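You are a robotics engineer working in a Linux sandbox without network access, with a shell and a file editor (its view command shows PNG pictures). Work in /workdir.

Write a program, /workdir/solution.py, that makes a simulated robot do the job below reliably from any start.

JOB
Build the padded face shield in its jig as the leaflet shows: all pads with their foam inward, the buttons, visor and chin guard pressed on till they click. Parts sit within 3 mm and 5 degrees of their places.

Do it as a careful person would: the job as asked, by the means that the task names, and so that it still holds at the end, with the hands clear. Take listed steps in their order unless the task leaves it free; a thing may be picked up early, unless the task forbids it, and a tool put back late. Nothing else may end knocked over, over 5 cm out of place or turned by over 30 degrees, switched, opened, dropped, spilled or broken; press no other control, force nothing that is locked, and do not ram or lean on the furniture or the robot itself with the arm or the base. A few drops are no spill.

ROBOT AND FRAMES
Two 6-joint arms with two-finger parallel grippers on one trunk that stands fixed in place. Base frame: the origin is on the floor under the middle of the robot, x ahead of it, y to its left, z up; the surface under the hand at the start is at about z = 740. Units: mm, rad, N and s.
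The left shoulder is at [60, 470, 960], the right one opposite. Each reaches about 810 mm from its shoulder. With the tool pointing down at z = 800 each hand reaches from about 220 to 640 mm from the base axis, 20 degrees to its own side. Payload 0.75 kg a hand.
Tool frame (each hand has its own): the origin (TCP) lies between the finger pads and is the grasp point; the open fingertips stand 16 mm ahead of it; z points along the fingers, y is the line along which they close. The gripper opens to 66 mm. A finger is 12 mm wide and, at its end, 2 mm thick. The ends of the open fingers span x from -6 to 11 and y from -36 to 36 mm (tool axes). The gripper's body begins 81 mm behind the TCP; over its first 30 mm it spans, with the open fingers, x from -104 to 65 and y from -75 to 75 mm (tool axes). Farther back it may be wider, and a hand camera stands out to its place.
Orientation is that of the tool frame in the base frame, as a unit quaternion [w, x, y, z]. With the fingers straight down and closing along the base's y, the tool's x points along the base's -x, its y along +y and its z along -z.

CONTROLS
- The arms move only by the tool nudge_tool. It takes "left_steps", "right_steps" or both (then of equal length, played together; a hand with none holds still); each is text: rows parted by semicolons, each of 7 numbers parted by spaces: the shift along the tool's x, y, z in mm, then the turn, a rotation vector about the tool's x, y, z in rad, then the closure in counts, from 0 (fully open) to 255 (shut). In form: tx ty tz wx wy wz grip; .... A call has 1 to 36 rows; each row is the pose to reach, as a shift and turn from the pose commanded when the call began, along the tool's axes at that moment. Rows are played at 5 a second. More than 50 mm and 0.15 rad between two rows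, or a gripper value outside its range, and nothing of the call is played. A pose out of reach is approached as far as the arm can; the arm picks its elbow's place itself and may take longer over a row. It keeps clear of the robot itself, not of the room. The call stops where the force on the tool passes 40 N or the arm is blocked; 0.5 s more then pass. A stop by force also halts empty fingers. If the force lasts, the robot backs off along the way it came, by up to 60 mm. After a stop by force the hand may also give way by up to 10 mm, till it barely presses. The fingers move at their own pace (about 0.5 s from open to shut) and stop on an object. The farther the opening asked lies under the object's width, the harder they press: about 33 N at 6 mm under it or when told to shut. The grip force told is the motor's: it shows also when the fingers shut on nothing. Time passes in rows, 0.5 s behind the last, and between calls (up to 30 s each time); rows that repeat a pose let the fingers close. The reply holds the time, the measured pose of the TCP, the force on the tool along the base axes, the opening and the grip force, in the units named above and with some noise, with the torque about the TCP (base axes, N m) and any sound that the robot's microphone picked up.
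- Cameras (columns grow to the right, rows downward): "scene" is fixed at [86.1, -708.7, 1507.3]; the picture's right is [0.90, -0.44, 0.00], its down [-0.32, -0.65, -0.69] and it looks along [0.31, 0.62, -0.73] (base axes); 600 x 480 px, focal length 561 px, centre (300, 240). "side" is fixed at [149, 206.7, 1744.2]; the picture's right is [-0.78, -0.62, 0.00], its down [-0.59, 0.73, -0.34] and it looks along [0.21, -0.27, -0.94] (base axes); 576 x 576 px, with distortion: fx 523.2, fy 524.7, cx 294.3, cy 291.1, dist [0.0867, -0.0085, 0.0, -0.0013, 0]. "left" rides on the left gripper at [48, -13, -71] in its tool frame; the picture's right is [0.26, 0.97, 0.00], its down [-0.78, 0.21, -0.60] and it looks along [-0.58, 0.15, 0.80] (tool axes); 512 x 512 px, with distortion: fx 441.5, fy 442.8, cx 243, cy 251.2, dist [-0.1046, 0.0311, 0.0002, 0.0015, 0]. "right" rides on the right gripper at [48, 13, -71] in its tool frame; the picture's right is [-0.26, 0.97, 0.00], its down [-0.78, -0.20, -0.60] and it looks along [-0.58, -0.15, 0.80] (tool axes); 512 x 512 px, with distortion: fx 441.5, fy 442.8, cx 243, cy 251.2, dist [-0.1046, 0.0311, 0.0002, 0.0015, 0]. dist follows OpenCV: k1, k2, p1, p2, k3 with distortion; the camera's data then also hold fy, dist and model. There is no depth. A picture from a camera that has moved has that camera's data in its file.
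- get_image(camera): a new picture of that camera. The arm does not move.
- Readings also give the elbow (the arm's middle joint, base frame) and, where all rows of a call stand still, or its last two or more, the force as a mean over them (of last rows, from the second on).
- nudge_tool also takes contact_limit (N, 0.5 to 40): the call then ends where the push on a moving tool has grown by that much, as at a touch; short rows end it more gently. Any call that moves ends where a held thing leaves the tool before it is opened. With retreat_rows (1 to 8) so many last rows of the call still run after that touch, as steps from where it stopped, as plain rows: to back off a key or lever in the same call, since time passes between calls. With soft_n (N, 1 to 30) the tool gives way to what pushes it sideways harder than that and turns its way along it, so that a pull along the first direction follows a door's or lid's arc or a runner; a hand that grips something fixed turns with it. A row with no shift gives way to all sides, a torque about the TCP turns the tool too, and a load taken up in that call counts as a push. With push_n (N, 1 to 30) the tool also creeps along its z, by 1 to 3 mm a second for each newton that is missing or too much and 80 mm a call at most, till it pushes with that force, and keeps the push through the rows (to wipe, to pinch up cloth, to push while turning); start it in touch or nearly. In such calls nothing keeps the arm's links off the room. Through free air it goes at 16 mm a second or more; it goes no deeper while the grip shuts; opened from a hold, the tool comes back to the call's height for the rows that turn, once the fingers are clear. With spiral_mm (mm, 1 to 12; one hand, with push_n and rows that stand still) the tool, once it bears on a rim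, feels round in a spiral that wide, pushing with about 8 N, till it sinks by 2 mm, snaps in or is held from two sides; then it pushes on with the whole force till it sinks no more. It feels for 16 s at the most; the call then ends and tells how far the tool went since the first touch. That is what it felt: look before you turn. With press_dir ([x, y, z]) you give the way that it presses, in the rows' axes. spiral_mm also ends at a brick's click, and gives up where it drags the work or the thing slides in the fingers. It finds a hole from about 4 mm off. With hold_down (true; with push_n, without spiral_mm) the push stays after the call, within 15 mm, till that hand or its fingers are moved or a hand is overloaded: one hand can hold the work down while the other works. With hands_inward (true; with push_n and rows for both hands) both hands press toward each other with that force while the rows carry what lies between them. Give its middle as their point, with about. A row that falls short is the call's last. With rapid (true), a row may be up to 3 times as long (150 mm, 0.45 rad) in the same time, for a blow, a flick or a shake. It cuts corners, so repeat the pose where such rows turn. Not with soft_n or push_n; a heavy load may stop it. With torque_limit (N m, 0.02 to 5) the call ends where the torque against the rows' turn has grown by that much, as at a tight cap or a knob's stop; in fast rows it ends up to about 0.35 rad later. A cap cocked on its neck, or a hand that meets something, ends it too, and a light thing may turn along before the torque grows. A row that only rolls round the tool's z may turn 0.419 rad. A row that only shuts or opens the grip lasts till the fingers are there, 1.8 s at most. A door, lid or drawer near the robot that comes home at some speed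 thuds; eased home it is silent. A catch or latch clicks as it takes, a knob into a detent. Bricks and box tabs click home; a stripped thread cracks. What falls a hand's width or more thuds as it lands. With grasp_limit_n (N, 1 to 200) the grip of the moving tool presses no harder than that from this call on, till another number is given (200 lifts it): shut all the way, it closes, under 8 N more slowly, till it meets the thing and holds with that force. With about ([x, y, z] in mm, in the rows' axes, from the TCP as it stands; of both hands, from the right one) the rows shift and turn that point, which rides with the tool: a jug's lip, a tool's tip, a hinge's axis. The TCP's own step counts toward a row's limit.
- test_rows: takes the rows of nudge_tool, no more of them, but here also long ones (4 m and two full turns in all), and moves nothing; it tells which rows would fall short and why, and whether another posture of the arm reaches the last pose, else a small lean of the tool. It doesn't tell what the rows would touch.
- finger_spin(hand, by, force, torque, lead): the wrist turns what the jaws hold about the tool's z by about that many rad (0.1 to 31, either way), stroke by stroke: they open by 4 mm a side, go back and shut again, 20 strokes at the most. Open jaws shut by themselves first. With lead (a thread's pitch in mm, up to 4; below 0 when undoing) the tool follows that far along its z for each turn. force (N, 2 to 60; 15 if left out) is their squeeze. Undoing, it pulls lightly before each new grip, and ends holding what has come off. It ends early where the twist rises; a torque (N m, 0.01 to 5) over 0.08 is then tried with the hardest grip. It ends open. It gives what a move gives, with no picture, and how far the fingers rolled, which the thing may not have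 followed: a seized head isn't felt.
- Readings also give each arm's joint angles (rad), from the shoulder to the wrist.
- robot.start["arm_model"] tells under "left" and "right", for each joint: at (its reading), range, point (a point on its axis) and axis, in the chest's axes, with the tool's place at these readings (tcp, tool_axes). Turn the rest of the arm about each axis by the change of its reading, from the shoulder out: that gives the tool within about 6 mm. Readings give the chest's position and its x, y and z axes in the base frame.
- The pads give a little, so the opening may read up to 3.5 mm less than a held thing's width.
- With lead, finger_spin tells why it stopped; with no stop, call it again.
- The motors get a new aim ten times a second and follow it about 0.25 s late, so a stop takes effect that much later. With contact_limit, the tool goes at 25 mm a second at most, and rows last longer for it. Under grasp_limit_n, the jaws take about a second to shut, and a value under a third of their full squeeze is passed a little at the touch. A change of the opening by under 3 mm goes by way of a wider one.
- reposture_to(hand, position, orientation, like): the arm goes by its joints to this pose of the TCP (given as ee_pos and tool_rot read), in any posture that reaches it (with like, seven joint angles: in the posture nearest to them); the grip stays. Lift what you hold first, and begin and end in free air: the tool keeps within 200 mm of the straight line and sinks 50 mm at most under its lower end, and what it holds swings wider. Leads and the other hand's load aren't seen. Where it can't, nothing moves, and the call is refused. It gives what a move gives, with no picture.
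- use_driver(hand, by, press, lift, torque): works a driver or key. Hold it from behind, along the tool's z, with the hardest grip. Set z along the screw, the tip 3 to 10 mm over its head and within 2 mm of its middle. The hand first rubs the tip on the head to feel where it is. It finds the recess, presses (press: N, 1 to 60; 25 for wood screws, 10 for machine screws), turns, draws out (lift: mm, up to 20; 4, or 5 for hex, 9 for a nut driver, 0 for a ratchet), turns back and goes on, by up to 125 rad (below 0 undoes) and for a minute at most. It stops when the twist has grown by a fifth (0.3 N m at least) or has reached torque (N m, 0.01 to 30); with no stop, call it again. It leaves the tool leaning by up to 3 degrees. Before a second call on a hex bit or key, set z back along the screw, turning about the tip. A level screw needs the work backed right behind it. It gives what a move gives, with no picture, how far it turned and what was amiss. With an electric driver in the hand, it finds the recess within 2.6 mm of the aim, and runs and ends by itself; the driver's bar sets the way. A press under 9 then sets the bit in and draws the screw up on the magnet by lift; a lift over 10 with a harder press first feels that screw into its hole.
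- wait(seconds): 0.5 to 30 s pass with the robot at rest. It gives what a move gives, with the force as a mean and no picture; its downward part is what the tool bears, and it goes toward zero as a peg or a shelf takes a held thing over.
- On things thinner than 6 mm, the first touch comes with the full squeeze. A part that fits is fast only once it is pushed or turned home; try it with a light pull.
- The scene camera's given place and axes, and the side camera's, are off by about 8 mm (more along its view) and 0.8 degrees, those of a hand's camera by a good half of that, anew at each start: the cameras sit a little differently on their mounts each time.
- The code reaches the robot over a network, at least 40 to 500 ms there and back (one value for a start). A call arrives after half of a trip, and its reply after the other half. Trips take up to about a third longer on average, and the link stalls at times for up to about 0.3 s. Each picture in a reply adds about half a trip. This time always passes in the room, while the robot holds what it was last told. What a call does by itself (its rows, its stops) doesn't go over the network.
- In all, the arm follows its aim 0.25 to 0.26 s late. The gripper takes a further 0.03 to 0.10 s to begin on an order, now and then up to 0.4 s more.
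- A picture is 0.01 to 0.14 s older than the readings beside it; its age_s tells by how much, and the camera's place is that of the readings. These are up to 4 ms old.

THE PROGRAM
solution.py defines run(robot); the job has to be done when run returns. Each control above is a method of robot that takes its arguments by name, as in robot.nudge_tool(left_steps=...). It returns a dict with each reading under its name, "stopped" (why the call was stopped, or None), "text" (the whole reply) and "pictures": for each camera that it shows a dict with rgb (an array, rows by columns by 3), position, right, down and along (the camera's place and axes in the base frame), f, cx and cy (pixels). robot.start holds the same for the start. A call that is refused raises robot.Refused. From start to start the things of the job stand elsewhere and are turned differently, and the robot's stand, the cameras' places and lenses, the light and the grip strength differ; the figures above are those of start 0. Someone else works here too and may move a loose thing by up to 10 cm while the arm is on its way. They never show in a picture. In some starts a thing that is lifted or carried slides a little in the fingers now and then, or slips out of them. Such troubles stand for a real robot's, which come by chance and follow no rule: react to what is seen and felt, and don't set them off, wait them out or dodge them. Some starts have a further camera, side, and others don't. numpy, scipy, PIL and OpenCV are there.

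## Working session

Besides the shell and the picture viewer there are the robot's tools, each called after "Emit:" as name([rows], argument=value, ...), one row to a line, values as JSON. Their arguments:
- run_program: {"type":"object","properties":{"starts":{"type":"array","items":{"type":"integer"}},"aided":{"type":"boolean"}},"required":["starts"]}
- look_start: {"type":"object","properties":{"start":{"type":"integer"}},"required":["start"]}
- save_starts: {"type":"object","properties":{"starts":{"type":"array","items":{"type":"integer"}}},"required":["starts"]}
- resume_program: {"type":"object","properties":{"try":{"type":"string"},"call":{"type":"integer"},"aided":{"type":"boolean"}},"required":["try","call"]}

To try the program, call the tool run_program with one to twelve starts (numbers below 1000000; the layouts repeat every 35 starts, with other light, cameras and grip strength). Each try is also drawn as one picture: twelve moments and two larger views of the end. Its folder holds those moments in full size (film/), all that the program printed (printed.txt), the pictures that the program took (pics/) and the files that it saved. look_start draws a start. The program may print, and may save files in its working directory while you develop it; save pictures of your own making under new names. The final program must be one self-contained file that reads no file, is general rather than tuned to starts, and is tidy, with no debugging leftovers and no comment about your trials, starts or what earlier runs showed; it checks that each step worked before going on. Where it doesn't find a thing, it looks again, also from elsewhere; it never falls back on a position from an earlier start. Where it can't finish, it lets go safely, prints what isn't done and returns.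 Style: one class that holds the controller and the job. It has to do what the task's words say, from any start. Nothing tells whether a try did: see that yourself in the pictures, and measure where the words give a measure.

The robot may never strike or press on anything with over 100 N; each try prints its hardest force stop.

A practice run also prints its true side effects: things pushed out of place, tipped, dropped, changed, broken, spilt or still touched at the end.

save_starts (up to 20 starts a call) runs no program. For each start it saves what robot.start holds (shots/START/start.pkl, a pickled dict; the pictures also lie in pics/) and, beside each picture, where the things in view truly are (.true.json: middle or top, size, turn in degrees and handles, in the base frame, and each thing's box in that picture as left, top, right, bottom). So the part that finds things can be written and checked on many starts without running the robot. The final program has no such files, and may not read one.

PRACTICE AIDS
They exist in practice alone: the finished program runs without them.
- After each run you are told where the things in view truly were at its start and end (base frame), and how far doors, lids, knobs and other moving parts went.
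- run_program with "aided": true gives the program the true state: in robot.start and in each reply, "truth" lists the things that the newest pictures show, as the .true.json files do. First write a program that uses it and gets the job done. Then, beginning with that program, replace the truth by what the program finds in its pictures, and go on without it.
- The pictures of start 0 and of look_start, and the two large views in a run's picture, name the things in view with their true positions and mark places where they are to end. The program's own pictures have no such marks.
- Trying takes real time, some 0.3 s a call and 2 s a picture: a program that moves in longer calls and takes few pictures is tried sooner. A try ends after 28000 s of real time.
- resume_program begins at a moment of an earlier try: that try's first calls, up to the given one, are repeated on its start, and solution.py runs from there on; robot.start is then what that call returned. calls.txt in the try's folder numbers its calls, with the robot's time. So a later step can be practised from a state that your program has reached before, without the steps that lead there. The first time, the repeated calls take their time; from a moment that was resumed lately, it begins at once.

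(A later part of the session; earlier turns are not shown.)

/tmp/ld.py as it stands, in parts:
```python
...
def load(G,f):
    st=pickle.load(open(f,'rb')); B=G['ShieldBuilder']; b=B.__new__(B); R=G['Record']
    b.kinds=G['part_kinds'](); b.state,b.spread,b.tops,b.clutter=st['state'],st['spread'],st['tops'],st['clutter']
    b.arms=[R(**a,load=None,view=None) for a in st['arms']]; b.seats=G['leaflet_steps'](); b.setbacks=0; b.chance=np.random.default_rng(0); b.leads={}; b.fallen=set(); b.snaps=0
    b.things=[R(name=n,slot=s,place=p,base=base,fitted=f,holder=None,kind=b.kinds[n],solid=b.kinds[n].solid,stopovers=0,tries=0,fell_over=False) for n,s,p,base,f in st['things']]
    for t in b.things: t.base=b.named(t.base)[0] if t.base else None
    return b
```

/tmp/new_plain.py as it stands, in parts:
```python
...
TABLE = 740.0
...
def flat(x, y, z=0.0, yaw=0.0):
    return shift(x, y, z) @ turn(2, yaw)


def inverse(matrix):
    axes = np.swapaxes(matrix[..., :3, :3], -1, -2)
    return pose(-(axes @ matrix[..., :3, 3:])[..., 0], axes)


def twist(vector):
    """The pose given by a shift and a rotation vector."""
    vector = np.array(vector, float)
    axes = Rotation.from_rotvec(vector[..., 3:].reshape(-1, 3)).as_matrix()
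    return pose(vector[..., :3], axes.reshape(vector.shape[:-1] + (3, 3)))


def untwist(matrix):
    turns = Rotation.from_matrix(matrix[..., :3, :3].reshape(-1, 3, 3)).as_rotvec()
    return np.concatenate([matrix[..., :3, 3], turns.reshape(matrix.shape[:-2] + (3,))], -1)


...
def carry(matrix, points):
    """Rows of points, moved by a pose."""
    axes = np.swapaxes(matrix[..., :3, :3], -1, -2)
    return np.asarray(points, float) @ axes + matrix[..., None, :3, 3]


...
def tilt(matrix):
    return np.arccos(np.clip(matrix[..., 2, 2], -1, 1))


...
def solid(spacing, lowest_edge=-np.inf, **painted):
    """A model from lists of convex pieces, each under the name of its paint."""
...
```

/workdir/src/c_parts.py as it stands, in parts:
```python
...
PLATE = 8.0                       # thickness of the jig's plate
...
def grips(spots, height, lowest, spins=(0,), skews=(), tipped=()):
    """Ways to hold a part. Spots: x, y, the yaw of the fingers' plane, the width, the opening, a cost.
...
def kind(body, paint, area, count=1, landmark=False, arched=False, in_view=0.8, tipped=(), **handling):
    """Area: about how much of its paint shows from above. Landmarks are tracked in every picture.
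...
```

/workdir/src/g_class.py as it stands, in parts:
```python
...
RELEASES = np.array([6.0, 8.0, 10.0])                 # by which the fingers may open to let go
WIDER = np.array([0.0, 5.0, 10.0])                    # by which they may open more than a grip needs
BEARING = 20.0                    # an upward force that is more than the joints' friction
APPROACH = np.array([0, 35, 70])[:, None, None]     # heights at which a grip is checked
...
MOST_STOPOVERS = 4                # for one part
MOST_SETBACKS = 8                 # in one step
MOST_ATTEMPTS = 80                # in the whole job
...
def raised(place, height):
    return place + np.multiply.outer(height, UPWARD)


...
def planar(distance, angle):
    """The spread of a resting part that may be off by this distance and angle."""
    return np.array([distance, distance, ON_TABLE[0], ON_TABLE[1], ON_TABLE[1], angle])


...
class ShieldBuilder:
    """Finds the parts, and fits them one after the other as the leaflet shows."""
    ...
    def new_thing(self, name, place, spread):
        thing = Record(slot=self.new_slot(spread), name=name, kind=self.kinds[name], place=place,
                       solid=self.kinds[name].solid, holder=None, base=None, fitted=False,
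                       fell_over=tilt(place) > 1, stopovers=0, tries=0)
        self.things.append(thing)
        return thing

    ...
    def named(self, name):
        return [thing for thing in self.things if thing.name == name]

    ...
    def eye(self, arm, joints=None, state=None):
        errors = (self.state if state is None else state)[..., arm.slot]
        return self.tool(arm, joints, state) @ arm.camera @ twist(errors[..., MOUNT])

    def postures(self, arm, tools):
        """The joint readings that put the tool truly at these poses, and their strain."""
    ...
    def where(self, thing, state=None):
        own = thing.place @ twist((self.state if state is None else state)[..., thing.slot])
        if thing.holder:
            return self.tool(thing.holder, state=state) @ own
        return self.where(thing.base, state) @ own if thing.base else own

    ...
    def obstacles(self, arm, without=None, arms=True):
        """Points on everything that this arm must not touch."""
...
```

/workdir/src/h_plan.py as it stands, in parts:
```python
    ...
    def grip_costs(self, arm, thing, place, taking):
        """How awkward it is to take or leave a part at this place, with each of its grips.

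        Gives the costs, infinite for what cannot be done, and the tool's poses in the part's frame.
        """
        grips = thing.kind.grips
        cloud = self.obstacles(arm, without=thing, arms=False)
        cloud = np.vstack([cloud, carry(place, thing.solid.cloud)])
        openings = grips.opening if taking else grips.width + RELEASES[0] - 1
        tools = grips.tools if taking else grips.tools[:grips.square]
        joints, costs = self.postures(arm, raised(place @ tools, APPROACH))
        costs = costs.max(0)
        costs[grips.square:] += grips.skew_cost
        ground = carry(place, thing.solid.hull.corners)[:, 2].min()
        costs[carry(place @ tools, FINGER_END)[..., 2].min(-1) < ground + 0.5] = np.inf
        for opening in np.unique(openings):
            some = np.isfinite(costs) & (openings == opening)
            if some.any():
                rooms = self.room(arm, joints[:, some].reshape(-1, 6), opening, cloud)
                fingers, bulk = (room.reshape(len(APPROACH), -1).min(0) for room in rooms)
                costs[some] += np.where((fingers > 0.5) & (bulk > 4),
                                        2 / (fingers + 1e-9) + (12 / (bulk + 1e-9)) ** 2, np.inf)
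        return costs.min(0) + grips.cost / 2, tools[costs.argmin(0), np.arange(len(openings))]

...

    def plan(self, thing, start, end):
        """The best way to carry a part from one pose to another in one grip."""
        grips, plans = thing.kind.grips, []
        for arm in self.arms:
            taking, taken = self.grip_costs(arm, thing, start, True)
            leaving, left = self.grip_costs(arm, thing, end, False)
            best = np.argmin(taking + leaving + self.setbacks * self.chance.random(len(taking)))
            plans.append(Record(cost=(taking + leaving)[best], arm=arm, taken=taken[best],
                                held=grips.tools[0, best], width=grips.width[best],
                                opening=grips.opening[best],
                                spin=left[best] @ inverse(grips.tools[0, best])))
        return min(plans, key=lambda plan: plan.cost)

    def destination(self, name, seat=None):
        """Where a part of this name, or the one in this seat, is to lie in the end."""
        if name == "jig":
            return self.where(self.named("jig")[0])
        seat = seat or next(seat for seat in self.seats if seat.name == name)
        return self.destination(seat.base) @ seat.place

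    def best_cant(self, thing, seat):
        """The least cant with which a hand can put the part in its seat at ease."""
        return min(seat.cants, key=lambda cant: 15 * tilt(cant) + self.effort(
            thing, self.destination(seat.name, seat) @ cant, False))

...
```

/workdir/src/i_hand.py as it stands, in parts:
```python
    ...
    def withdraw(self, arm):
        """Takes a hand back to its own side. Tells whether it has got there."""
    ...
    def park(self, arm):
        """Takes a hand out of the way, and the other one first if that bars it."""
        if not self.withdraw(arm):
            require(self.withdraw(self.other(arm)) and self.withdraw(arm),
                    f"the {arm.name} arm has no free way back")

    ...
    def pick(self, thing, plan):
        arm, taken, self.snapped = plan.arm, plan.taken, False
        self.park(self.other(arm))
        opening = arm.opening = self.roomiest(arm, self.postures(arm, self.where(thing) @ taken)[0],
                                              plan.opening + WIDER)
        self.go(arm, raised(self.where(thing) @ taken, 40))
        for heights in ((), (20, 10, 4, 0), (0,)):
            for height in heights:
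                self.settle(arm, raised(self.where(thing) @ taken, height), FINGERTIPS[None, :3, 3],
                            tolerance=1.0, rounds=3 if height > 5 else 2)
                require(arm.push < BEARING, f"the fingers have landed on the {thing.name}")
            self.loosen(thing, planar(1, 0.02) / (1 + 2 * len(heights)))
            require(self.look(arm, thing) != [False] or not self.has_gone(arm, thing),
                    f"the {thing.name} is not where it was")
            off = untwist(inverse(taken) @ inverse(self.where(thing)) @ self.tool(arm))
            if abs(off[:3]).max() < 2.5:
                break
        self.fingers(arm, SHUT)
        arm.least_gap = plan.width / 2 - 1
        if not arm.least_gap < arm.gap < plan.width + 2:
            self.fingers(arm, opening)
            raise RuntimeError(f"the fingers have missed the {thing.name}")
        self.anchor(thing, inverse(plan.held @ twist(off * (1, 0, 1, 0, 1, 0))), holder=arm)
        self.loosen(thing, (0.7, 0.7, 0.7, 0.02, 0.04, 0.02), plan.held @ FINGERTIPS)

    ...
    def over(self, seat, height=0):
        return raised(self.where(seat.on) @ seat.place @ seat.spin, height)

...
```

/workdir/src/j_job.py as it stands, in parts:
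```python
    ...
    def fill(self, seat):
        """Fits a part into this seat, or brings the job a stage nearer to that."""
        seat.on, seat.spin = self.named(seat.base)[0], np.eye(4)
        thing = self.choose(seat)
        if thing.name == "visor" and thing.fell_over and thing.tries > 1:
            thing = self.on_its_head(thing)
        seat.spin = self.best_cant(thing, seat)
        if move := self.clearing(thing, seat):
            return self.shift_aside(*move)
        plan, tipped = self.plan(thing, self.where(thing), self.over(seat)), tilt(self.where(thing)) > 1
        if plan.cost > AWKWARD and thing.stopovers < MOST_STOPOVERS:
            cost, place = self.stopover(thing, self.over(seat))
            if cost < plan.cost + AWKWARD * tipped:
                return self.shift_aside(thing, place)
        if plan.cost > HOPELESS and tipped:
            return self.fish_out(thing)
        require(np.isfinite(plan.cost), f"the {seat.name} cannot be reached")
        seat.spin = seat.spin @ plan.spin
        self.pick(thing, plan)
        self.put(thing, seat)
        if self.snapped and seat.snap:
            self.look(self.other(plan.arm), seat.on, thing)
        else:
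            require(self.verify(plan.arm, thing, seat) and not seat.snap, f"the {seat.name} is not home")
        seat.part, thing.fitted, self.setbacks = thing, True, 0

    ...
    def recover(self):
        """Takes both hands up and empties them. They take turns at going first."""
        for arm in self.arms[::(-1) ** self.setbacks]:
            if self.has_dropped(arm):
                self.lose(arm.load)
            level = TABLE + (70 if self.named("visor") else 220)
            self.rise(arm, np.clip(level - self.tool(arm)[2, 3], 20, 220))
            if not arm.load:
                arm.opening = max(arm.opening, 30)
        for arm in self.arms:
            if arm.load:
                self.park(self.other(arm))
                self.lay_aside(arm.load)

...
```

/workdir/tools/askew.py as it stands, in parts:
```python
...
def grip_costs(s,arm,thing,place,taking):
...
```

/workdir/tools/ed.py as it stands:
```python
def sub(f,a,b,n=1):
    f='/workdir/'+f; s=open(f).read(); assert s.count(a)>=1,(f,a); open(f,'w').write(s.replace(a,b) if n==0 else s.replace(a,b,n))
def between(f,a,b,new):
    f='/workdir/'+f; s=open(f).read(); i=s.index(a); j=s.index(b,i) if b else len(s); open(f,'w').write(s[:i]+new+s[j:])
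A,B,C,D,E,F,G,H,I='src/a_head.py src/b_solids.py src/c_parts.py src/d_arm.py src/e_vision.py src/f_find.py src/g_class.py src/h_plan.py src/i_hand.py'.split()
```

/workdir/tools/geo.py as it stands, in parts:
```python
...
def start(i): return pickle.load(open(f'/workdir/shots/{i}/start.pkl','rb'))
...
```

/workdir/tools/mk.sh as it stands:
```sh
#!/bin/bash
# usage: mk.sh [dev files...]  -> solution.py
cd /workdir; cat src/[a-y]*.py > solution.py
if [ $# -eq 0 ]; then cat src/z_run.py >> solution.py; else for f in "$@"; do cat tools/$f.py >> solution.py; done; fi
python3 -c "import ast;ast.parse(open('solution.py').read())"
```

View /tmp/s265.png

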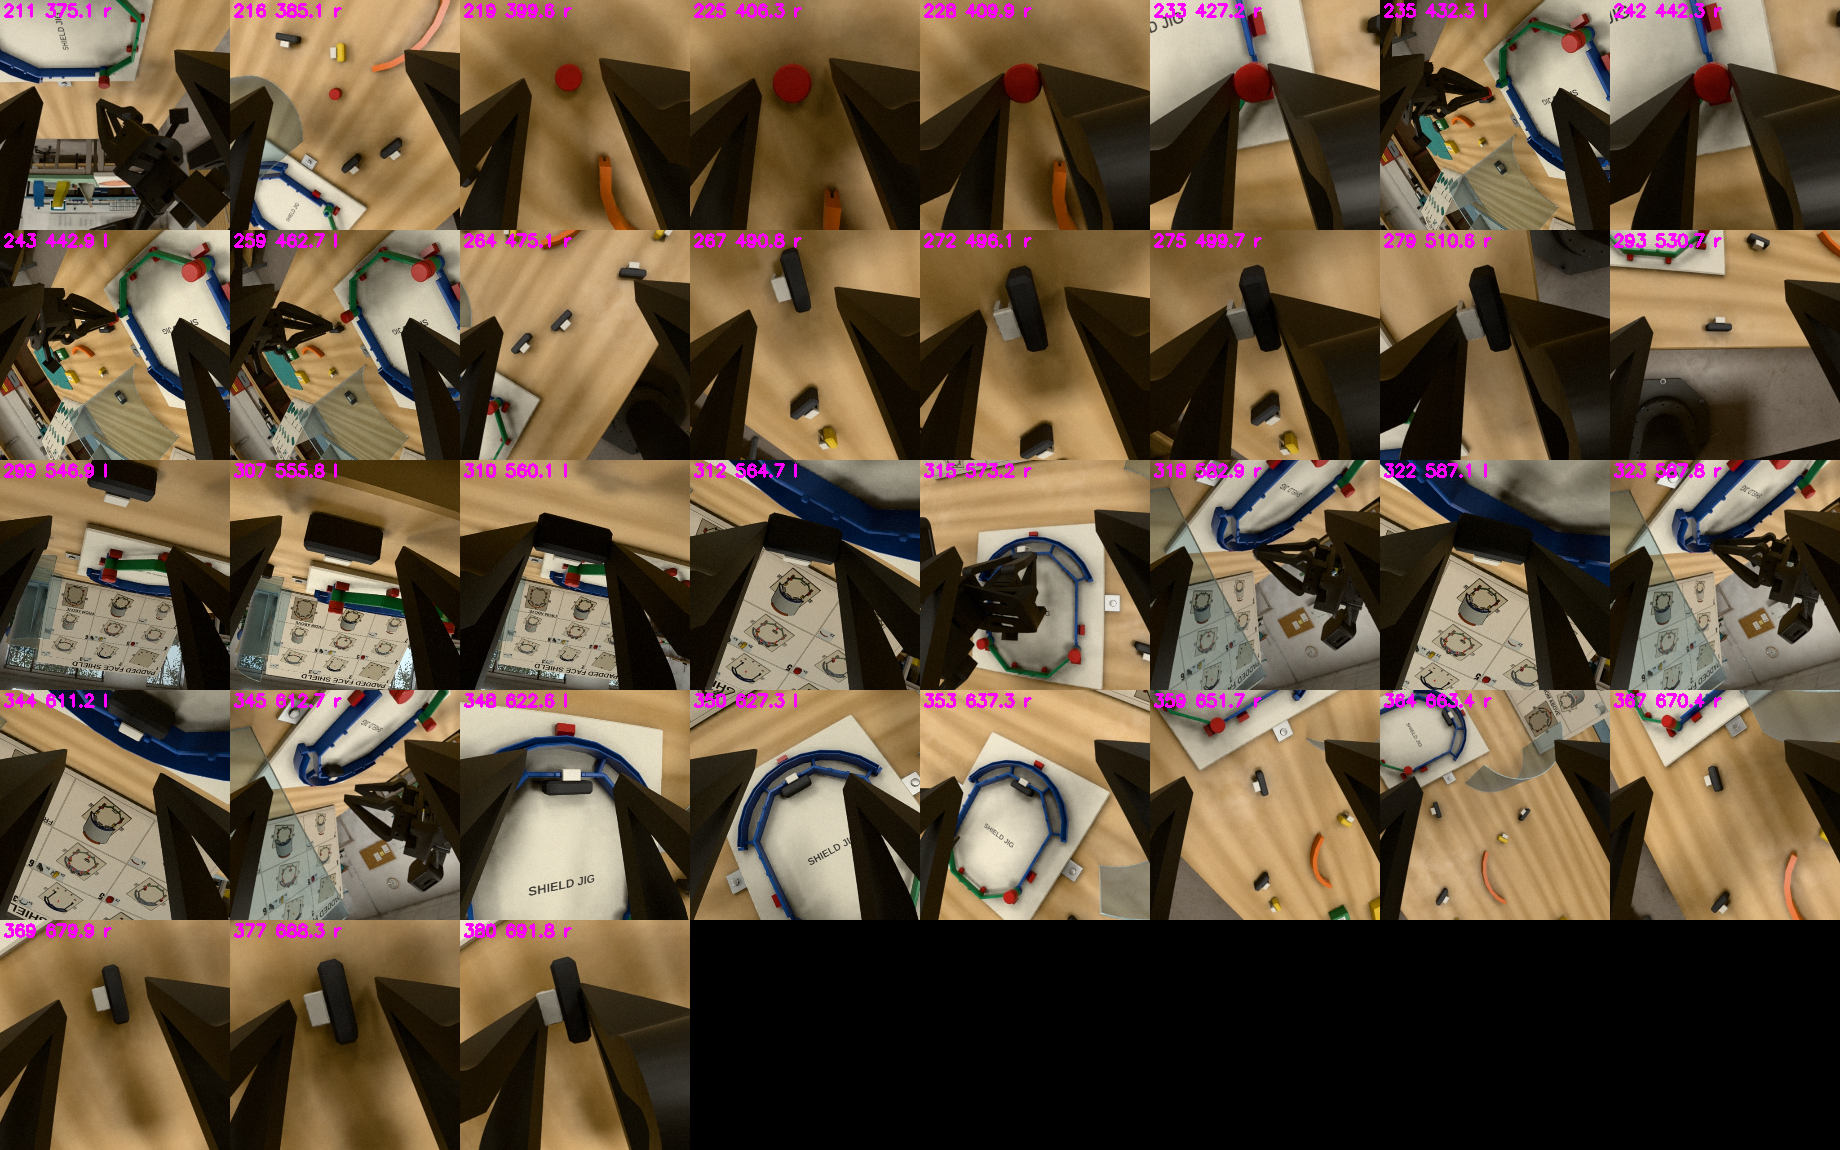

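```bash
cd /workdir; python3 - <<'E'
import glob,cv2,numpy as np,os
d='/workdir/runs/057_start265/'
calls=[l.split() for l in open(d+'calls.txt')]
gi=[c for c in calls if c[-1]=='get_image']
fs=sorted(glob.glob(d+'pics/*.png'))
fs=[f for f in fs if not os.path.basename(f).startswith('000')]
sel=[(c,f) for c,f in zip(gi,fs) if 695<float(c[1])<1250]
print(len(sel))
ims=[]
for c,f in sel[:64]:
    im=cv2.resize(cv2.imread(f),(230,230)); cv2.putText(im,c[0]+' '+c[1]+' '+os.path.basename(f)[:-4][-9:].strip('_').split('_')[-1][0],(3,16),0,0.55,(255,0,255),2); ims.append(im)
while len(ims)%8: ims.append(ims[0]*0)
cv2.imwrite('/tmp/s265.png',np.vstack([np.hstack(ims[i:i+8]) for i in range(0,len(ims),8)]))
E
ls -d runs/*_start20 runs/*_start160 runs/*_start55 2>/dev/null; grep -h -m3 -i "jig" runs/*_start160/trace.txt | cut -c1-200 | head -5
```

```text
54
runs/028_start20
runs/031_start20
runs/040_start20
runs/047_start160
   #7 new jig (543.1 27.8 740.0 | 0.0 -0.0 yaw -3.4)
     jig ok  share 0.95 n 266 surprise 11.1 [-0.   0.  -4.7] [ 2.1  6.4 -0.1]
     jig ok  share 0.92 n 458 surprise 2.1 [-16.3  11.3   2. ] [ 0.1 -1.3  3.4]
```

View /tmp/s265.png

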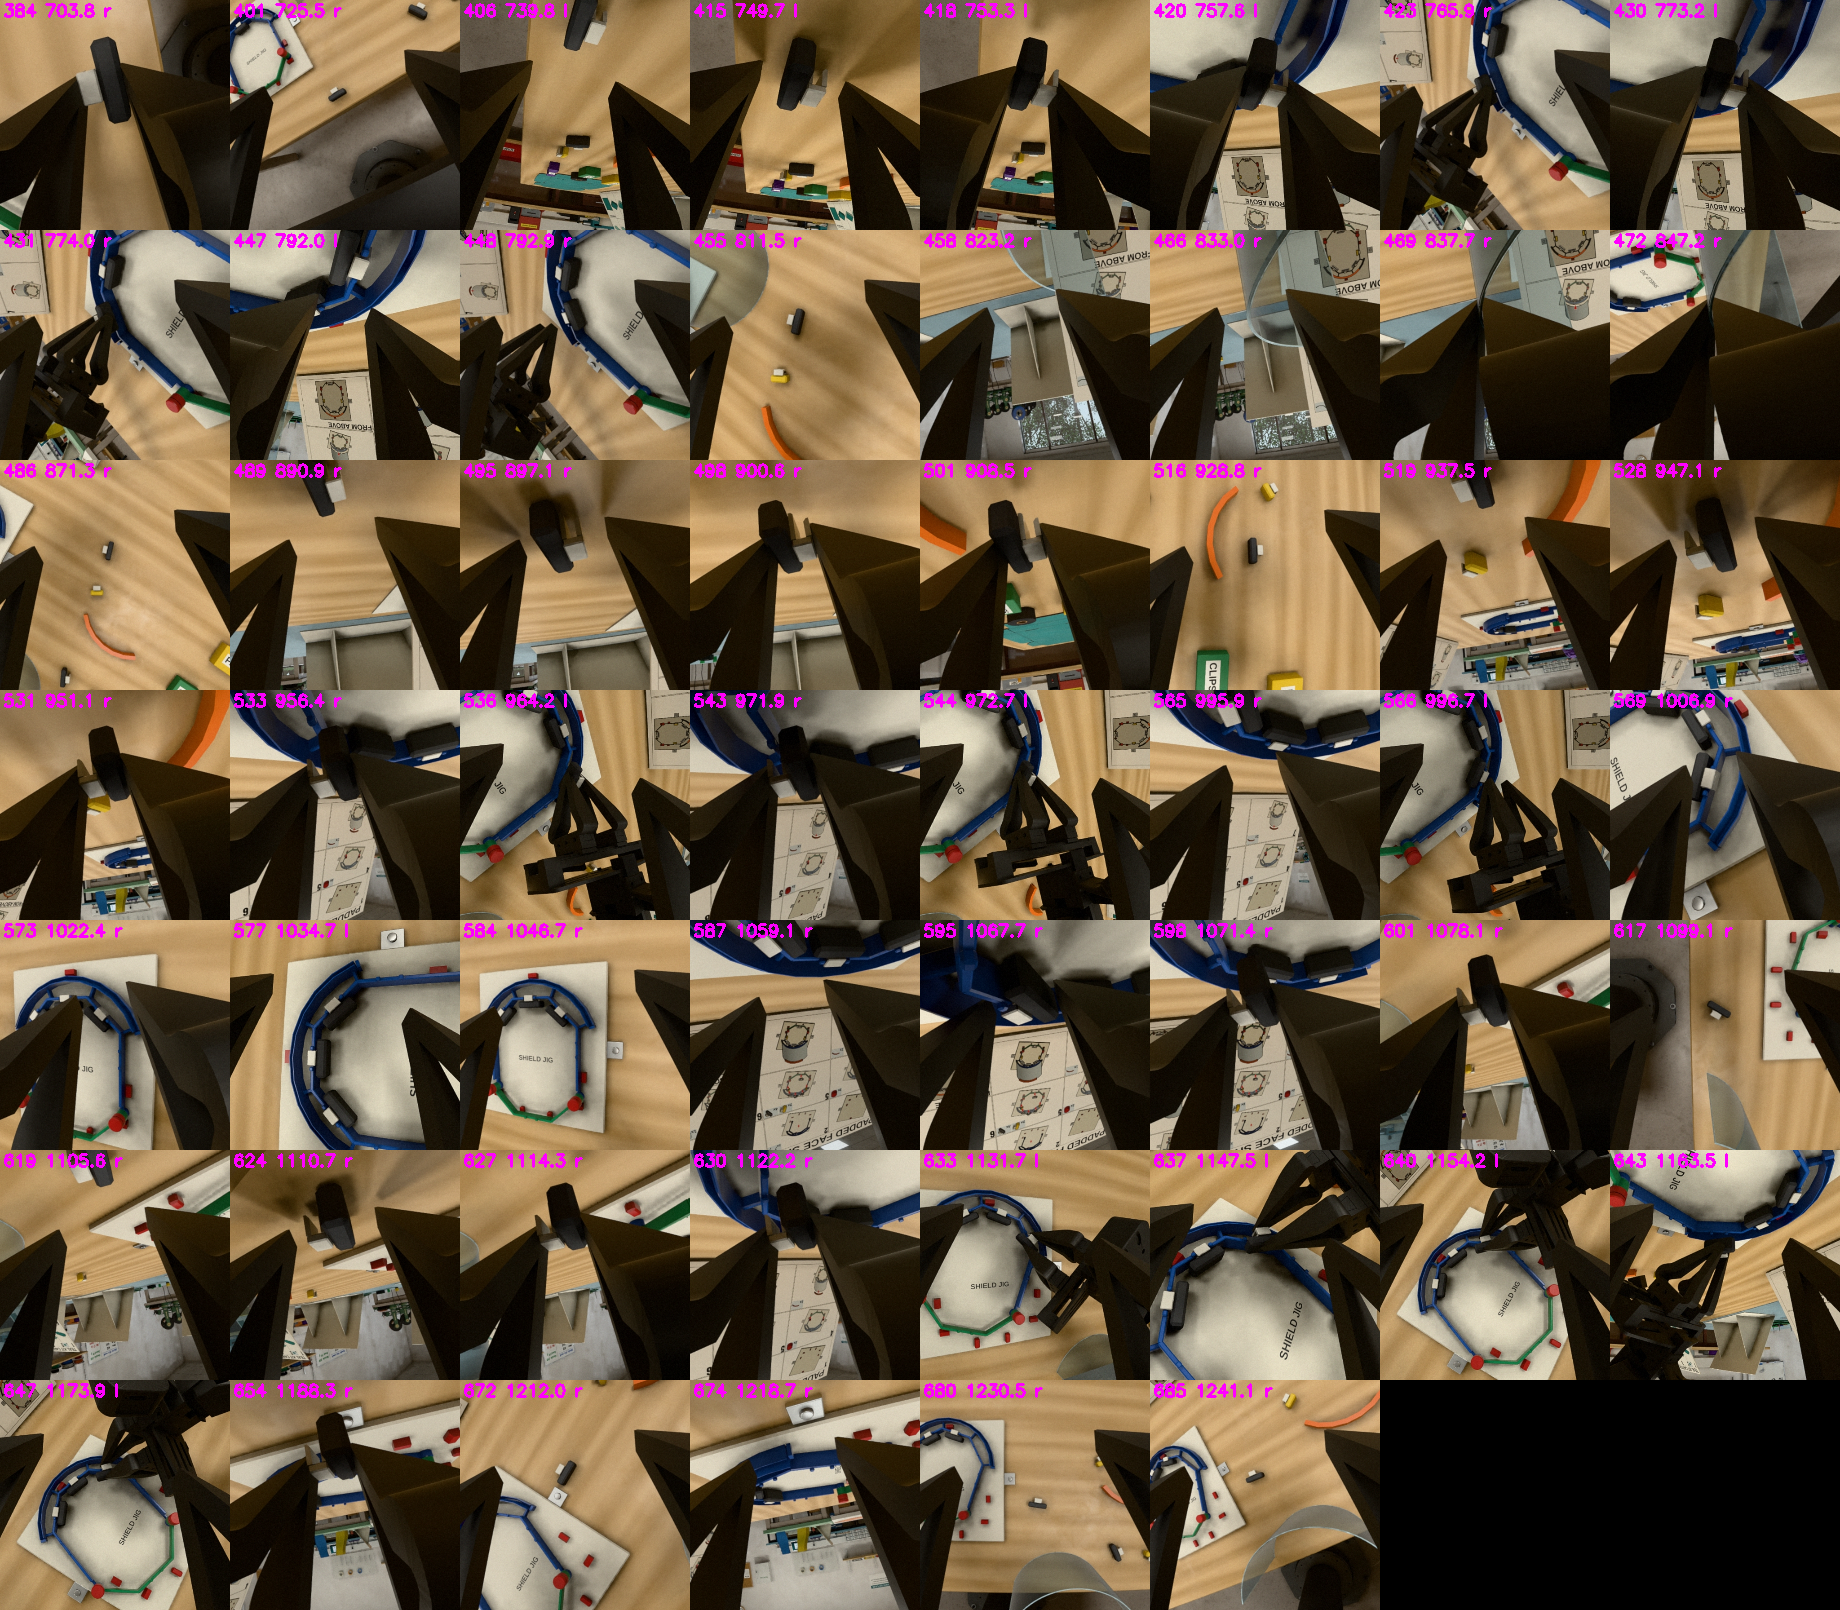

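```bash
cd /workdir; python3 - <<'E'
import glob,cv2,numpy as np,os
d='/workdir/runs/057_start265/'
calls=[l.split() for l in open(d+'calls.txt')]
gi=[c for c in calls if c[-1]=='get_image']
fs=sorted(glob.glob(d+'pics/*.png'))
fs=[f for f in fs if not os.path.basename(f).startswith('000')]
sel=[(c,f) for c,f in zip(gi,fs) if c[0] in ('569','577','587','595','598','601')]
ims=[cv2.convertScaleAbs(cv2.imread(f),alpha=1.5) for c,f in sel]
cv2.imwrite('/tmp/s265.png',np.vstack([np.hstack(ims[i:i+3]) for i in range(0,len(ims),3)]))
E
cat > solution.py <<'E'
def run(robot):
    print(robot.start['text'])
    for h in ('left','right'):
        for r in ('0 0 -20 0 0 0 0','0 0 -40 0 0 0 0','20 0 0 0 0 0 0','-20 0 0 0 0 0 0','0 20 0 0 0 0 0','0 -20 0 0 0 0 0'):
            print(h,r,robot.test_rows(**{h+'_steps':r})['text'][:300])
E
```

```text
(no output)
```

View /tmp/s265.png

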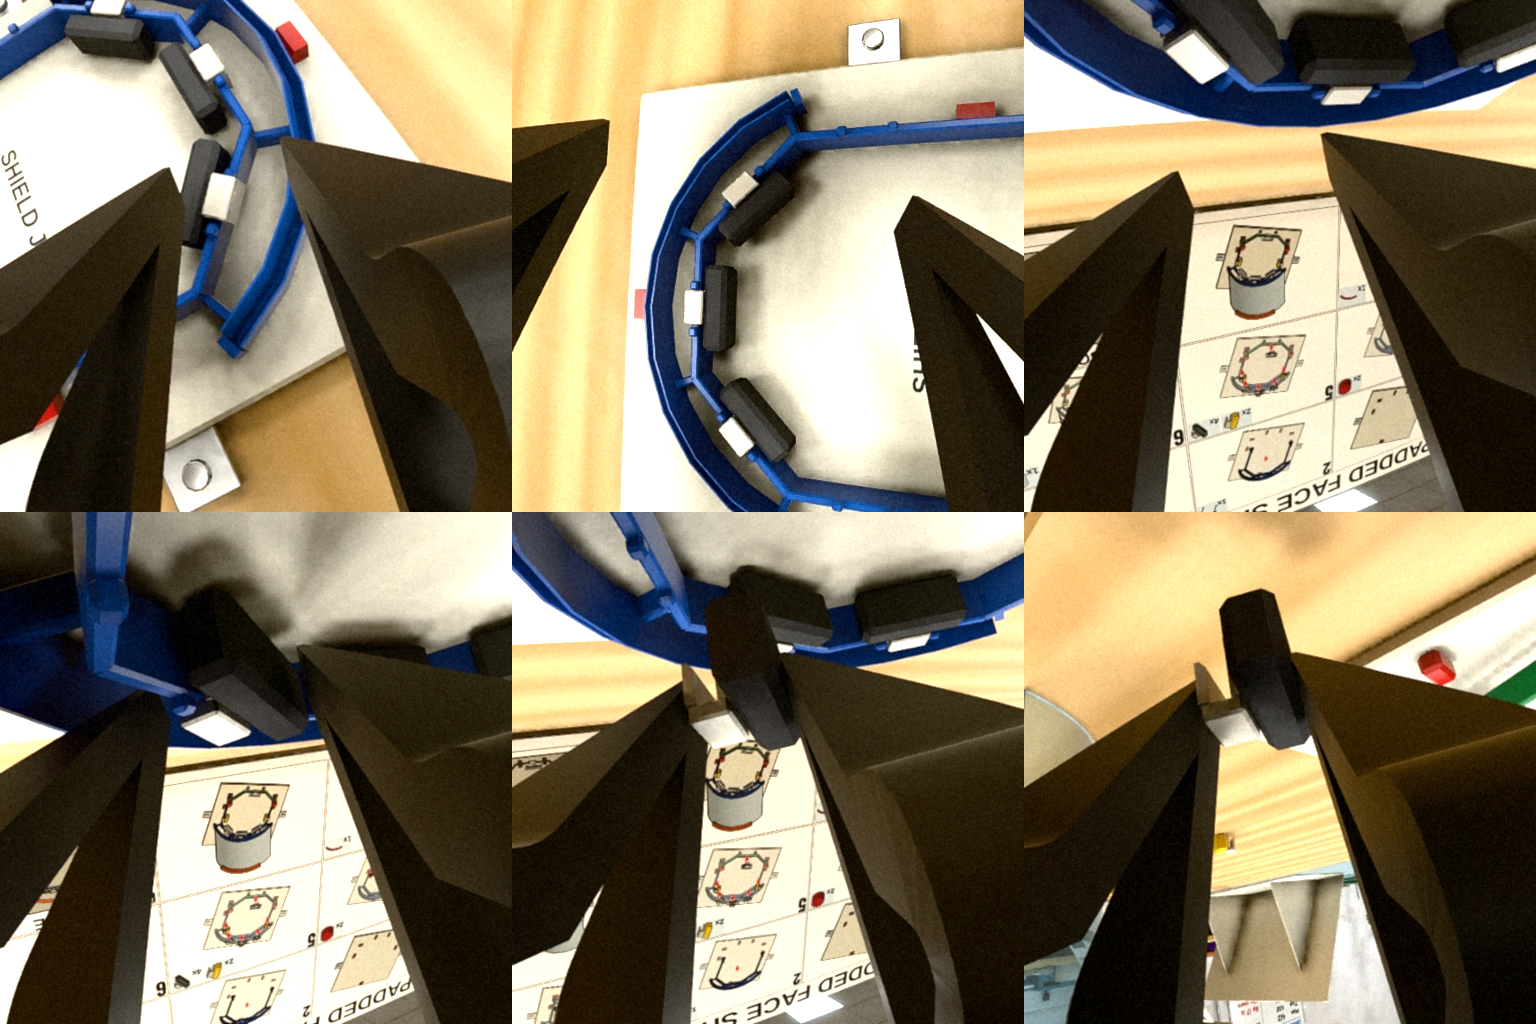

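Emit:
resume_program(try="057_start277", call=332)

```text
start 277: the program ran to its end; ended at 532 s after 12 calls; force stops 0; side effects: none; picture: runs/058_start277/film.png
truly, at the start (base frame, mm): shield frame middle [331.0, 418.0, 753.0], turned 88.0 degrees; back strap middle [483.0, 335.0, 747.0], turned -106.0 degrees; wide pad middle [324.0, 276.0, 749.0], turned 38.0 degrees; wide pad middle [261.0, -429.0, 749.0], turned 83.0 degrees; wide pad middle [234.0, -325.0, 749.0], turned -78.0 degrees; wide pad middle [248.0, 54.0, 749.0], turned 33.0 degrees; temple pad middle [562.0, 68.0, 749.0], turned 76.0 degrees; temple pad middle [342.0, -179.0, 749.0], turned 172.0 degrees; strap button middle [477.0, -84.0, 746.0], turned 12.0 degrees; strap button middle [385.0, -101.0, 746.0], turned -67.0 degrees; shield visor middle [598.0, -223.0, 820.0], turned 30.0 degrees; chin guard middle [417.0, -271.0, 747.0], turned 132.0 degrees
truly, at the end (base frame, mm): shield frame middle [425.0, 80.0, 761.0], turned -90.0 degrees; back strap middle [327.0, 80.0, 763.0], turned -90.0 degrees; wide pad middle [481.0, 81.0, 759.0], turned -90.0 degrees; wide pad middle [261.0, -429.0, 749.0], turned 83.0 degrees; wide pad middle [234.0, -325.0, 749.0], turned -78.0 degrees; wide pad middle [248.0, 54.0, 749.0], turned 33.0 degrees; temple pad middle [562.0, 68.0, 749.0], turned 76.0 degrees; temple pad middle [342.0, -179.0, 749.0], turned 172.0 degrees; strap button middle [343.0, 8.0, 775.0], turned 23.0 degrees; strap button middle [342.0, 152.0, 775.0], turned 173.0 degrees; shield visor middle [598.0, -223.0, 820.0], turned 30.0 degrees; chin guard middle [417.0, -271.0, 747.0], turned 132.0 degrees; leaflet middle [721.0, 209.0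, 873.0], turned -96.0 degrees
time_s: 529.8
left_ee_pos: [481.4, 74.9, 810.3]
left_tool_rot: [0.047, 0.742, 0.669, 0.008]
left_contact_force: [4.2, -3.1, -5.9]
left_torque: [-0.22, -0.15, 0.03]
left_finger_gap: 27.5
left_grip_force: 0.1
left_joint angles: [0.756, 0.906, 0.0, 0.969, -0.01, 1.175, -0.916]
left_elbow: [257.7, 283.1, 1097.8]
right_ee_pos: [362.9, 76.5, 944.9]
right_tool_rot: [0.28, 0.073, 0.95, 0.119]
right_contact_force: [0.9, 1.6, -6.4]
right_torque: [0.22, -0.19, 0.19]
right_finger_gap: 66.0
right_grip_force: 0.0
right_joint angles: [1.208, 0.745, 0.0, 0.935, -0.527, 1.101, 1.518]
right_elbow: [147.9, -239.1, 1140.0]
right hand out of reach, approached as far as the arm can: row 3 (row 3: the arm would meet the other arm; short by 20.0 mm and 0.0 rad)
right joints allow a turn about the tool's z of: [0.0, -1.745]
chest position: [-0.1, 0.1, 959.9]
chest axes: [[1.0, 0.0, 0.0], [0.0, 1.0, 0.0], [0.0, 0.0, 1.0]]
left 0 0 -20 0 0 0 0 every row is in reach
left 0 0 -40 0 0 0 0 every row is in reach
left 20 0 0 0 0 0 0 every row is in reach
left -20 0 0 0 0 0 0 left hand would fall short: row 1 (row 1: the arm would meet the other arm; short by 21.0 mm and 0.0 rad; no clear posture reaches the last pose from here; it does with the tool turned by [-0.262, 0.017, -0.035] rad about the base axes)
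left 0 20 0 0 0 0 0 every row is in reach
left 0 -20 0 0 0 0 0 left hand would fall short: row 1 (row 1: the arm would meet the other arm; short by 20.0 mm and 0.0 rad; no clear posture reaches the last pose from here; it does with the tool turned by [-0.209, -0.175, 0.0] rad about the base axes)
right 0 0 -20 0 0 0 0 every row is in reach
right 0 0 -40 0 0 0 0 every row is in reach
right 20 0 0 0 0 0 0 every row is in reach
right -20 0 0 0 0 0 0 right hand would fall short: row 1 (row 1: the arm would meet the other arm; short by 20.0 mm and 0.0 rad; no clear posture reaches the last pose from here; it does with the tool turned by [0.209, -0.052, 0.14] rad about the base axes)
right 0 20 0 0 0 0 0 right hand would fall short: row 1 (row 1: the arm would meet the other arm; short by 20.0 mm and 0.0 rad; no clear posture reaches the last pose from here; it does with the tool turned by [0.209, -0.052, 0.14] rad about the base axes)
right 0 -20 0 0 0 0 0 every row is in reach
```

```bash
cd /workdir; python3 - <<'E'
exec(open('/workdir/tools/ed.py').read())
sub('src/h_plan.py' if False else 'h_plan.py','''        costs[grips.square:] += grips.skew_cost
        ground = carry(place, thing.solid.hull.corners)[:, 2].min()
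''','''        ground = carry(place, thing.solid.hull.corners)[:, 2].min()
        costs[grips.square:] += grips.skew_cost if ground < TABLE + PLATE / 2 else np.inf
''')
E
cat tools/ed.py; tools/mk.sh; cat > /tmp/far.py <<'E'
import pickle,glob
exec(open('/workdir/solution.py').read())
class R: Refused=Exception
R.start=pickle.load(open(sorted(glob.glob('/workdir/shots/*/start.pkl'))[0],'rb'))
for x,y in [(576,30),(576,-20),(576,80),(526,130),(526,-70),(576,130),(576,-70)]:
    b=ShieldBuilder(R); b.tops=np.full_like(b.tops,TABLE)
    b.new_thing('jig',flat(x-13,y,TABLE,0),planar(1,.01)); b.new_thing('visor',flat(400,-500,TABLE,0),planar(1,.01))
    out=[]
    for seat in b.seats[:10]:
        seat.on=b.named(seat.base)[0]; t=b.new_thing(seat.name,seat.place,planar(1,.01)); t.base=seat.on; seat.spin=np.eye(4)
        P=b.where(t); p=b.plan(t,P,P)
        if seat.rubs:
            c=b.best_cant(t,seat); q=b.plan(t,P@c,P@c)
            out.append('%.0f[c%.0f:%.0f w%d]'%(p.cost,np.degrees(tilt(c)),q.cost,q.width))
        else: out.append('%s %.0f'%(seat.name[:2],p.cost))
    print(x,y,*out)
E
python3 /tmp/far.py
```

```text
def sub(f,a,b,n=1):
    f='/workdir/'+f; s=open(f).read(); assert s.count(a)>=1,(f,a); open(f,'w').write(s.replace(a,b) if n==0 else s.replace(a,b,n))
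def between(f,a,b,new):
    f='/workdir/'+f; s=open(f).read(); i=s.index(a); j=s.index(b,i) if b else len(s); open(f,'w').write(s[:i]+new+s[j:])
A,B,C,D,E,F,G,H,I='src/a_head.py src/b_solids.py src/c_parts.py src/d_arm.py src/e_vision.py src/f_find.py src/g_class.py src/h_plan.py src/i_hand.py'.split()
576 30 fr 3 st 2 bu 2 bu 2 inf[c15:19 w36] 7[c0:7 w18] 16[c0:16 w18] 2[c0:2 w18] 2[c0:2 w18] 5[c0:5 w18]
576 -20 fr 3 st 2 bu 2 bu 2 inf[c0:inf w18] 16[c0:16 w18] 9[c0:9 w18] 2[c0:2 w18] 4[c0:4 w18] 3[c0:3 w18]
576 80 fr 3 st 1 bu 1 bu 2 8[c0:8 w36] 5[c0:5 w18] inf[c0:inf w18] 2[c0:2 w18] 2[c0:2 w18] 15[c10:7 w24]
526 130 fr 2 st 1 bu 1 bu 2 5[c0:5 w36] 2[c0:2 w18] inf[c0:inf w18] 2[c0:2 w18] 2[c0:2 w18] 2[c0:2 w18]
526 -70 fr 2 st 1 bu 2 bu 1 5[c0:5 w36] 15[c0:15 w18] 3[c0:3 w18] 2[c0:2 w18] 4[c0:4 w18] 2[c0:2 w18]
576 130 fr 2 st 1 bu 1 bu 2 5[c0:5 w36] 4[c0:4 w18] inf[c0:inf w18] 2[c0:2 w18] 2[c0:2 w18] 3[c0:3 w18]
576 -70 fr 3 st 2 bu 2 bu 1 10[c0:10 w36] inf[c0:inf w18] 6[c0:6 w18] 2[c0:2 w18] inf[c10:7 w24] 2[c0:2 w18]
Traceback (most recent call last):
  File "<stdin>", line 2, in <module>
  File "<string>", line 2, in sub
FileNotFoundError: [Errno 2] No such file or directory: '/workdir/h_plan.py'
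```

```bash
cd /workdir; python3 - <<'E'
exec(open('/workdir/tools/ed.py').read())
sub(H,'''        costs[grips.square:] += grips.skew_cost
        ground = carry(place, thing.solid.hull.corners)[:, 2].min()
''','''        ground = carry(place, thing.solid.hull.corners)[:, 2].min()
        costs[grips.square:] += grips.skew_cost if ground < TABLE + PLATE / 2 else np.inf
''')
E
tools/mk.sh; sed -i 's/for x,y in .*/for x,y in [(576,30),(526,80),(526,-70),(526,-20)]:/' /tmp/far.py; sed -i 's/out.append(.%.0f\[c.*/out.append("%.0f[c%.0f:%.0f w%d]"%(p.cost,np.degrees(tilt(c)),q.cost,q.width)+str([round(min(99,b.plan(t,P@k,P@k).cost)) for k in seat.cants] if p.cost>12 else ""))/' /tmp/far.py; time python3 /tmp/far.py; grep -h "=====.*pad" runs/05[6]*/trace.txt runs/04[78]*/trace.txt | grep -v "cant 0" | cut -c1-100 | head -20
```

```text
576 30 fr 3 st 2 bu 2 bu 2 inf[c15:19 w36][99, 99, 99, 99, 99, 99, 19] 7[c0:7 w18] inf[c0:inf w18][99, 99, 99, 99, 99, 99, 99] 2[c0:2 w18] 2[c0:2 w18] 5[c0:5 w18]
526 80 fr 2 st 1 bu 1 bu 2 5[c0:5 w36] 3[c0:3 w18] inf[c0:inf w18][99, 99, 99, 9, 99, 99, 99] 2[c0:2 w18] 2[c0:2 w18] 4[c0:4 w18]
526 -70 fr 2 st 1 bu 2 bu 1 5[c0:5 w36] inf[c0:inf w18][99, 99, 9, 11, 99, 99, 9] 3[c0:3 w18] 2[c0:2 w18] 4[c0:4 w18] 2[c0:2 w18]
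526 -20 fr 3 st 2 bu 2 bu 1 12[c5:8 w36][12, 8, 6, 7, 99, 99, 21] 6[c0:6 w18] 4[c0:4 w18] 2[c0:2 w18] 2[c0:2 w18] 2[c0:2 w18]
   #318 ===== wide pad right cost 8.3 w 36.0 lean 42 cant 5 skew -0 [331. -22.]
   #285 ===== wide pad right cost 1.5 w 18.0 lean 0 cant 15 skew -0 [ 467. -200.]
   #314 ===== wide pad left cost 10.9 w 36.0 lean 42 cant 15 skew -0 [371. -69.]
   #481 ===== wide pad right cost 2.4 w 18.0 lean 28 cant 15 skew -0 [ 682. -256.]
   #510 ===== wide pad right cost 5.6 w 18.0 lean 28 cant 15 skew 0 [ 582. -369.]
   #264 ===== wide pad right cost 7.9 w 36.0 lean 42 cant 5 skew -0 [330. -22.]
real	0m29.398s
user	0m53.462s
sys	0m0.164s
```

```bash
cd /workdir; python3 - <<'E'
exec(open('/workdir/tools/ed.py').read())
J='src/j_job.py'
between(H,'''        Gives the costs, infinite''','''        costs[carry(place @ tools''','''        Gives the costs, infinite for what cannot be done, and the tool's poses in the part's frame.
        In the jig a part is taken as it is left: a grip askew would turn the whole frame with it.
        """
        grips = thing.kind.grips
        ground = carry(place, thing.solid.hull.corners)[:, 2].min()
        loose = taking and ground < TABLE + PLATE / 2
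        cloud = self.obstacles(arm, without=thing, arms=False)
        cloud = np.vstack([cloud, carry(place, thing.solid.cloud)])
        openings = grips.opening if loose else grips.width + RELEASES[0] - 1
        tools = grips.tools if loose else grips.tools[:grips.square]
        joints, costs = self.postures(arm, raised(place @ tools, APPROACH))
        costs = costs.max(0)
        costs[grips.square:] += grips.skew_cost
''')
between(H,'''    def plan(self''','''    def destination''','''    def plan(self, thing, start, end, cant=np.eye(4)):
        """The best way to carry a part from one pose to another in one grip.

        The fingers may come to it canted. It follows that only as far as their closing makes it.
        """
        grips, plans = thing.kind.grips, []
        for arm in self.arms:
            taking, taken = self.grip_costs(arm, thing, start @ cant, True)
            leaving, left = self.grip_costs(arm, thing, end, False)
            best = np.argmin(taking + leaving + self.setbacks * self.chance.random(len(taking)))
            grip, width = grips.tools[0, best], grips.width[best]
            held = grip @ twist(untwist(inverse(grip) @ cant @ grip) * IN_PLANE)
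            plans.append(Record(cost=(taking + leaving)[best], arm=arm, taken=cant @ taken[best],
                                held=held, width=width, spin=left[best] @ inverse(held),
                                openings=np.r_[width + RELEASES, grips.opening[best] + WIDER]))
        return min(plans, key=lambda plan: plan.cost)

''')
sub(I,"plan.opening + WIDER)","plan.openings)")
sub(I,"twist(off * (1, 0, 1, 0, 1, 0))","twist(off * IN_PLANE)")
sub(G,"BEARING = 20.0 ","IN_PLANE = np.array([1, 0, 1, 0, 1, 0])               # what closing fingers do not set right\nBEARING = 20.0 ")
sub(G,"MOST_SETBACKS = 8  ","MOST_SETBACKS = 12 ")
sub(J,'''        plan, tipped = self.plan(thing, self.where(thing), self.over(seat)), tilt(self.where(thing)) > 1
''','''        tipped = tilt(self.where(thing)) > 1
        plan = self.plan(thing, self.where(thing), self.over(seat), seat.spin if thing.base else np.eye(4))
''')
sub(J,'''"""Takes both hands up and empties them. They take turns at going first."""''','''"""Takes both hands up and apart, and empties them. They take turns at going first."""''')
sub(J,'''                arm.opening = max(arm.opening, 30)
''','''                self.withdraw(arm)
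''')
sub(J,'''        tipped = tilt(self.where(thing)) > 1
        plan = self.plan(thing, self.where(thing), self.over(seat), seat.spin if thing.base else np.eye(4))
''','''        tipped, cant = tilt(self.where(thing)) > 1, seat.spin if thing.base else np.eye(4)
        plan = self.plan(thing, self.where(thing), self.over(seat), cant)
''')
E
tools/mk.sh; grep -n "plan.opening\b\|\.opening +" solution.py tools/dev.py; awk 'length>105' solution.py
python3 - <<'E'
s=open('/tmp/far.py').read()
i=s.index('            c=b.best_cant'); j=s.index('        else: out')
s=s[:i]+'''            c=b.best_cant(t,seat); q=b.plan(t,P,P@c,c)
            out.append('%.0f[c%.0f:%.0f w%d %s]'%(p.cost,np.degrees(tilt(c)),q.cost,q.width,untwist(c@q.spin).round(2) if tilt(c)>0 else ''))
'''+s[j:]
open('/tmp/far.py','w').write(s)
E
time python3 /tmp/far.py
```

```text
576 30 fr 4 st 2 bu 2 bu 2 inf[c15:19 w36 [-3.87  0.    0.83  0.    0.27  0.  ]] 4[c0:4 w18 ] 8[c0:8 w18 ] 2[c0:2 w18 ] 3[c0:3 w18 ] 5[c0:5 w18 ]
526 80 fr 2 st 2 bu 2 bu 2 5[c0:5 w36 ] 2[c0:2 w18 ] 6[c0:6 w36 ] 2[c0:2 w18 ] 2[c0:2 w18 ] 4[c0:4 w18 ]
526 -70 fr 3 st 2 bu 2 bu 2 5[c0:5 w36 ] 6[c0:6 w36 ] 2[c0:2 w18 ] 2[c0:2 w18 ] 5[c0:5 w18 ] 2[c0:2 w18 ]
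526 -20 fr 3 st 2 bu 2 bu 2 12[c5:8 w36 [ 1.27  0.    0.09  0.   -0.09 -0.  ]] 3[c0:3 w18 ] 3[c0:3 w18 ] 2[c0:2 w18 ] 3[c0:3 w18 ] 2[c0:2 w18 ]
real	0m39.153s
user	1m9.740s
sys	0m0.178s
```

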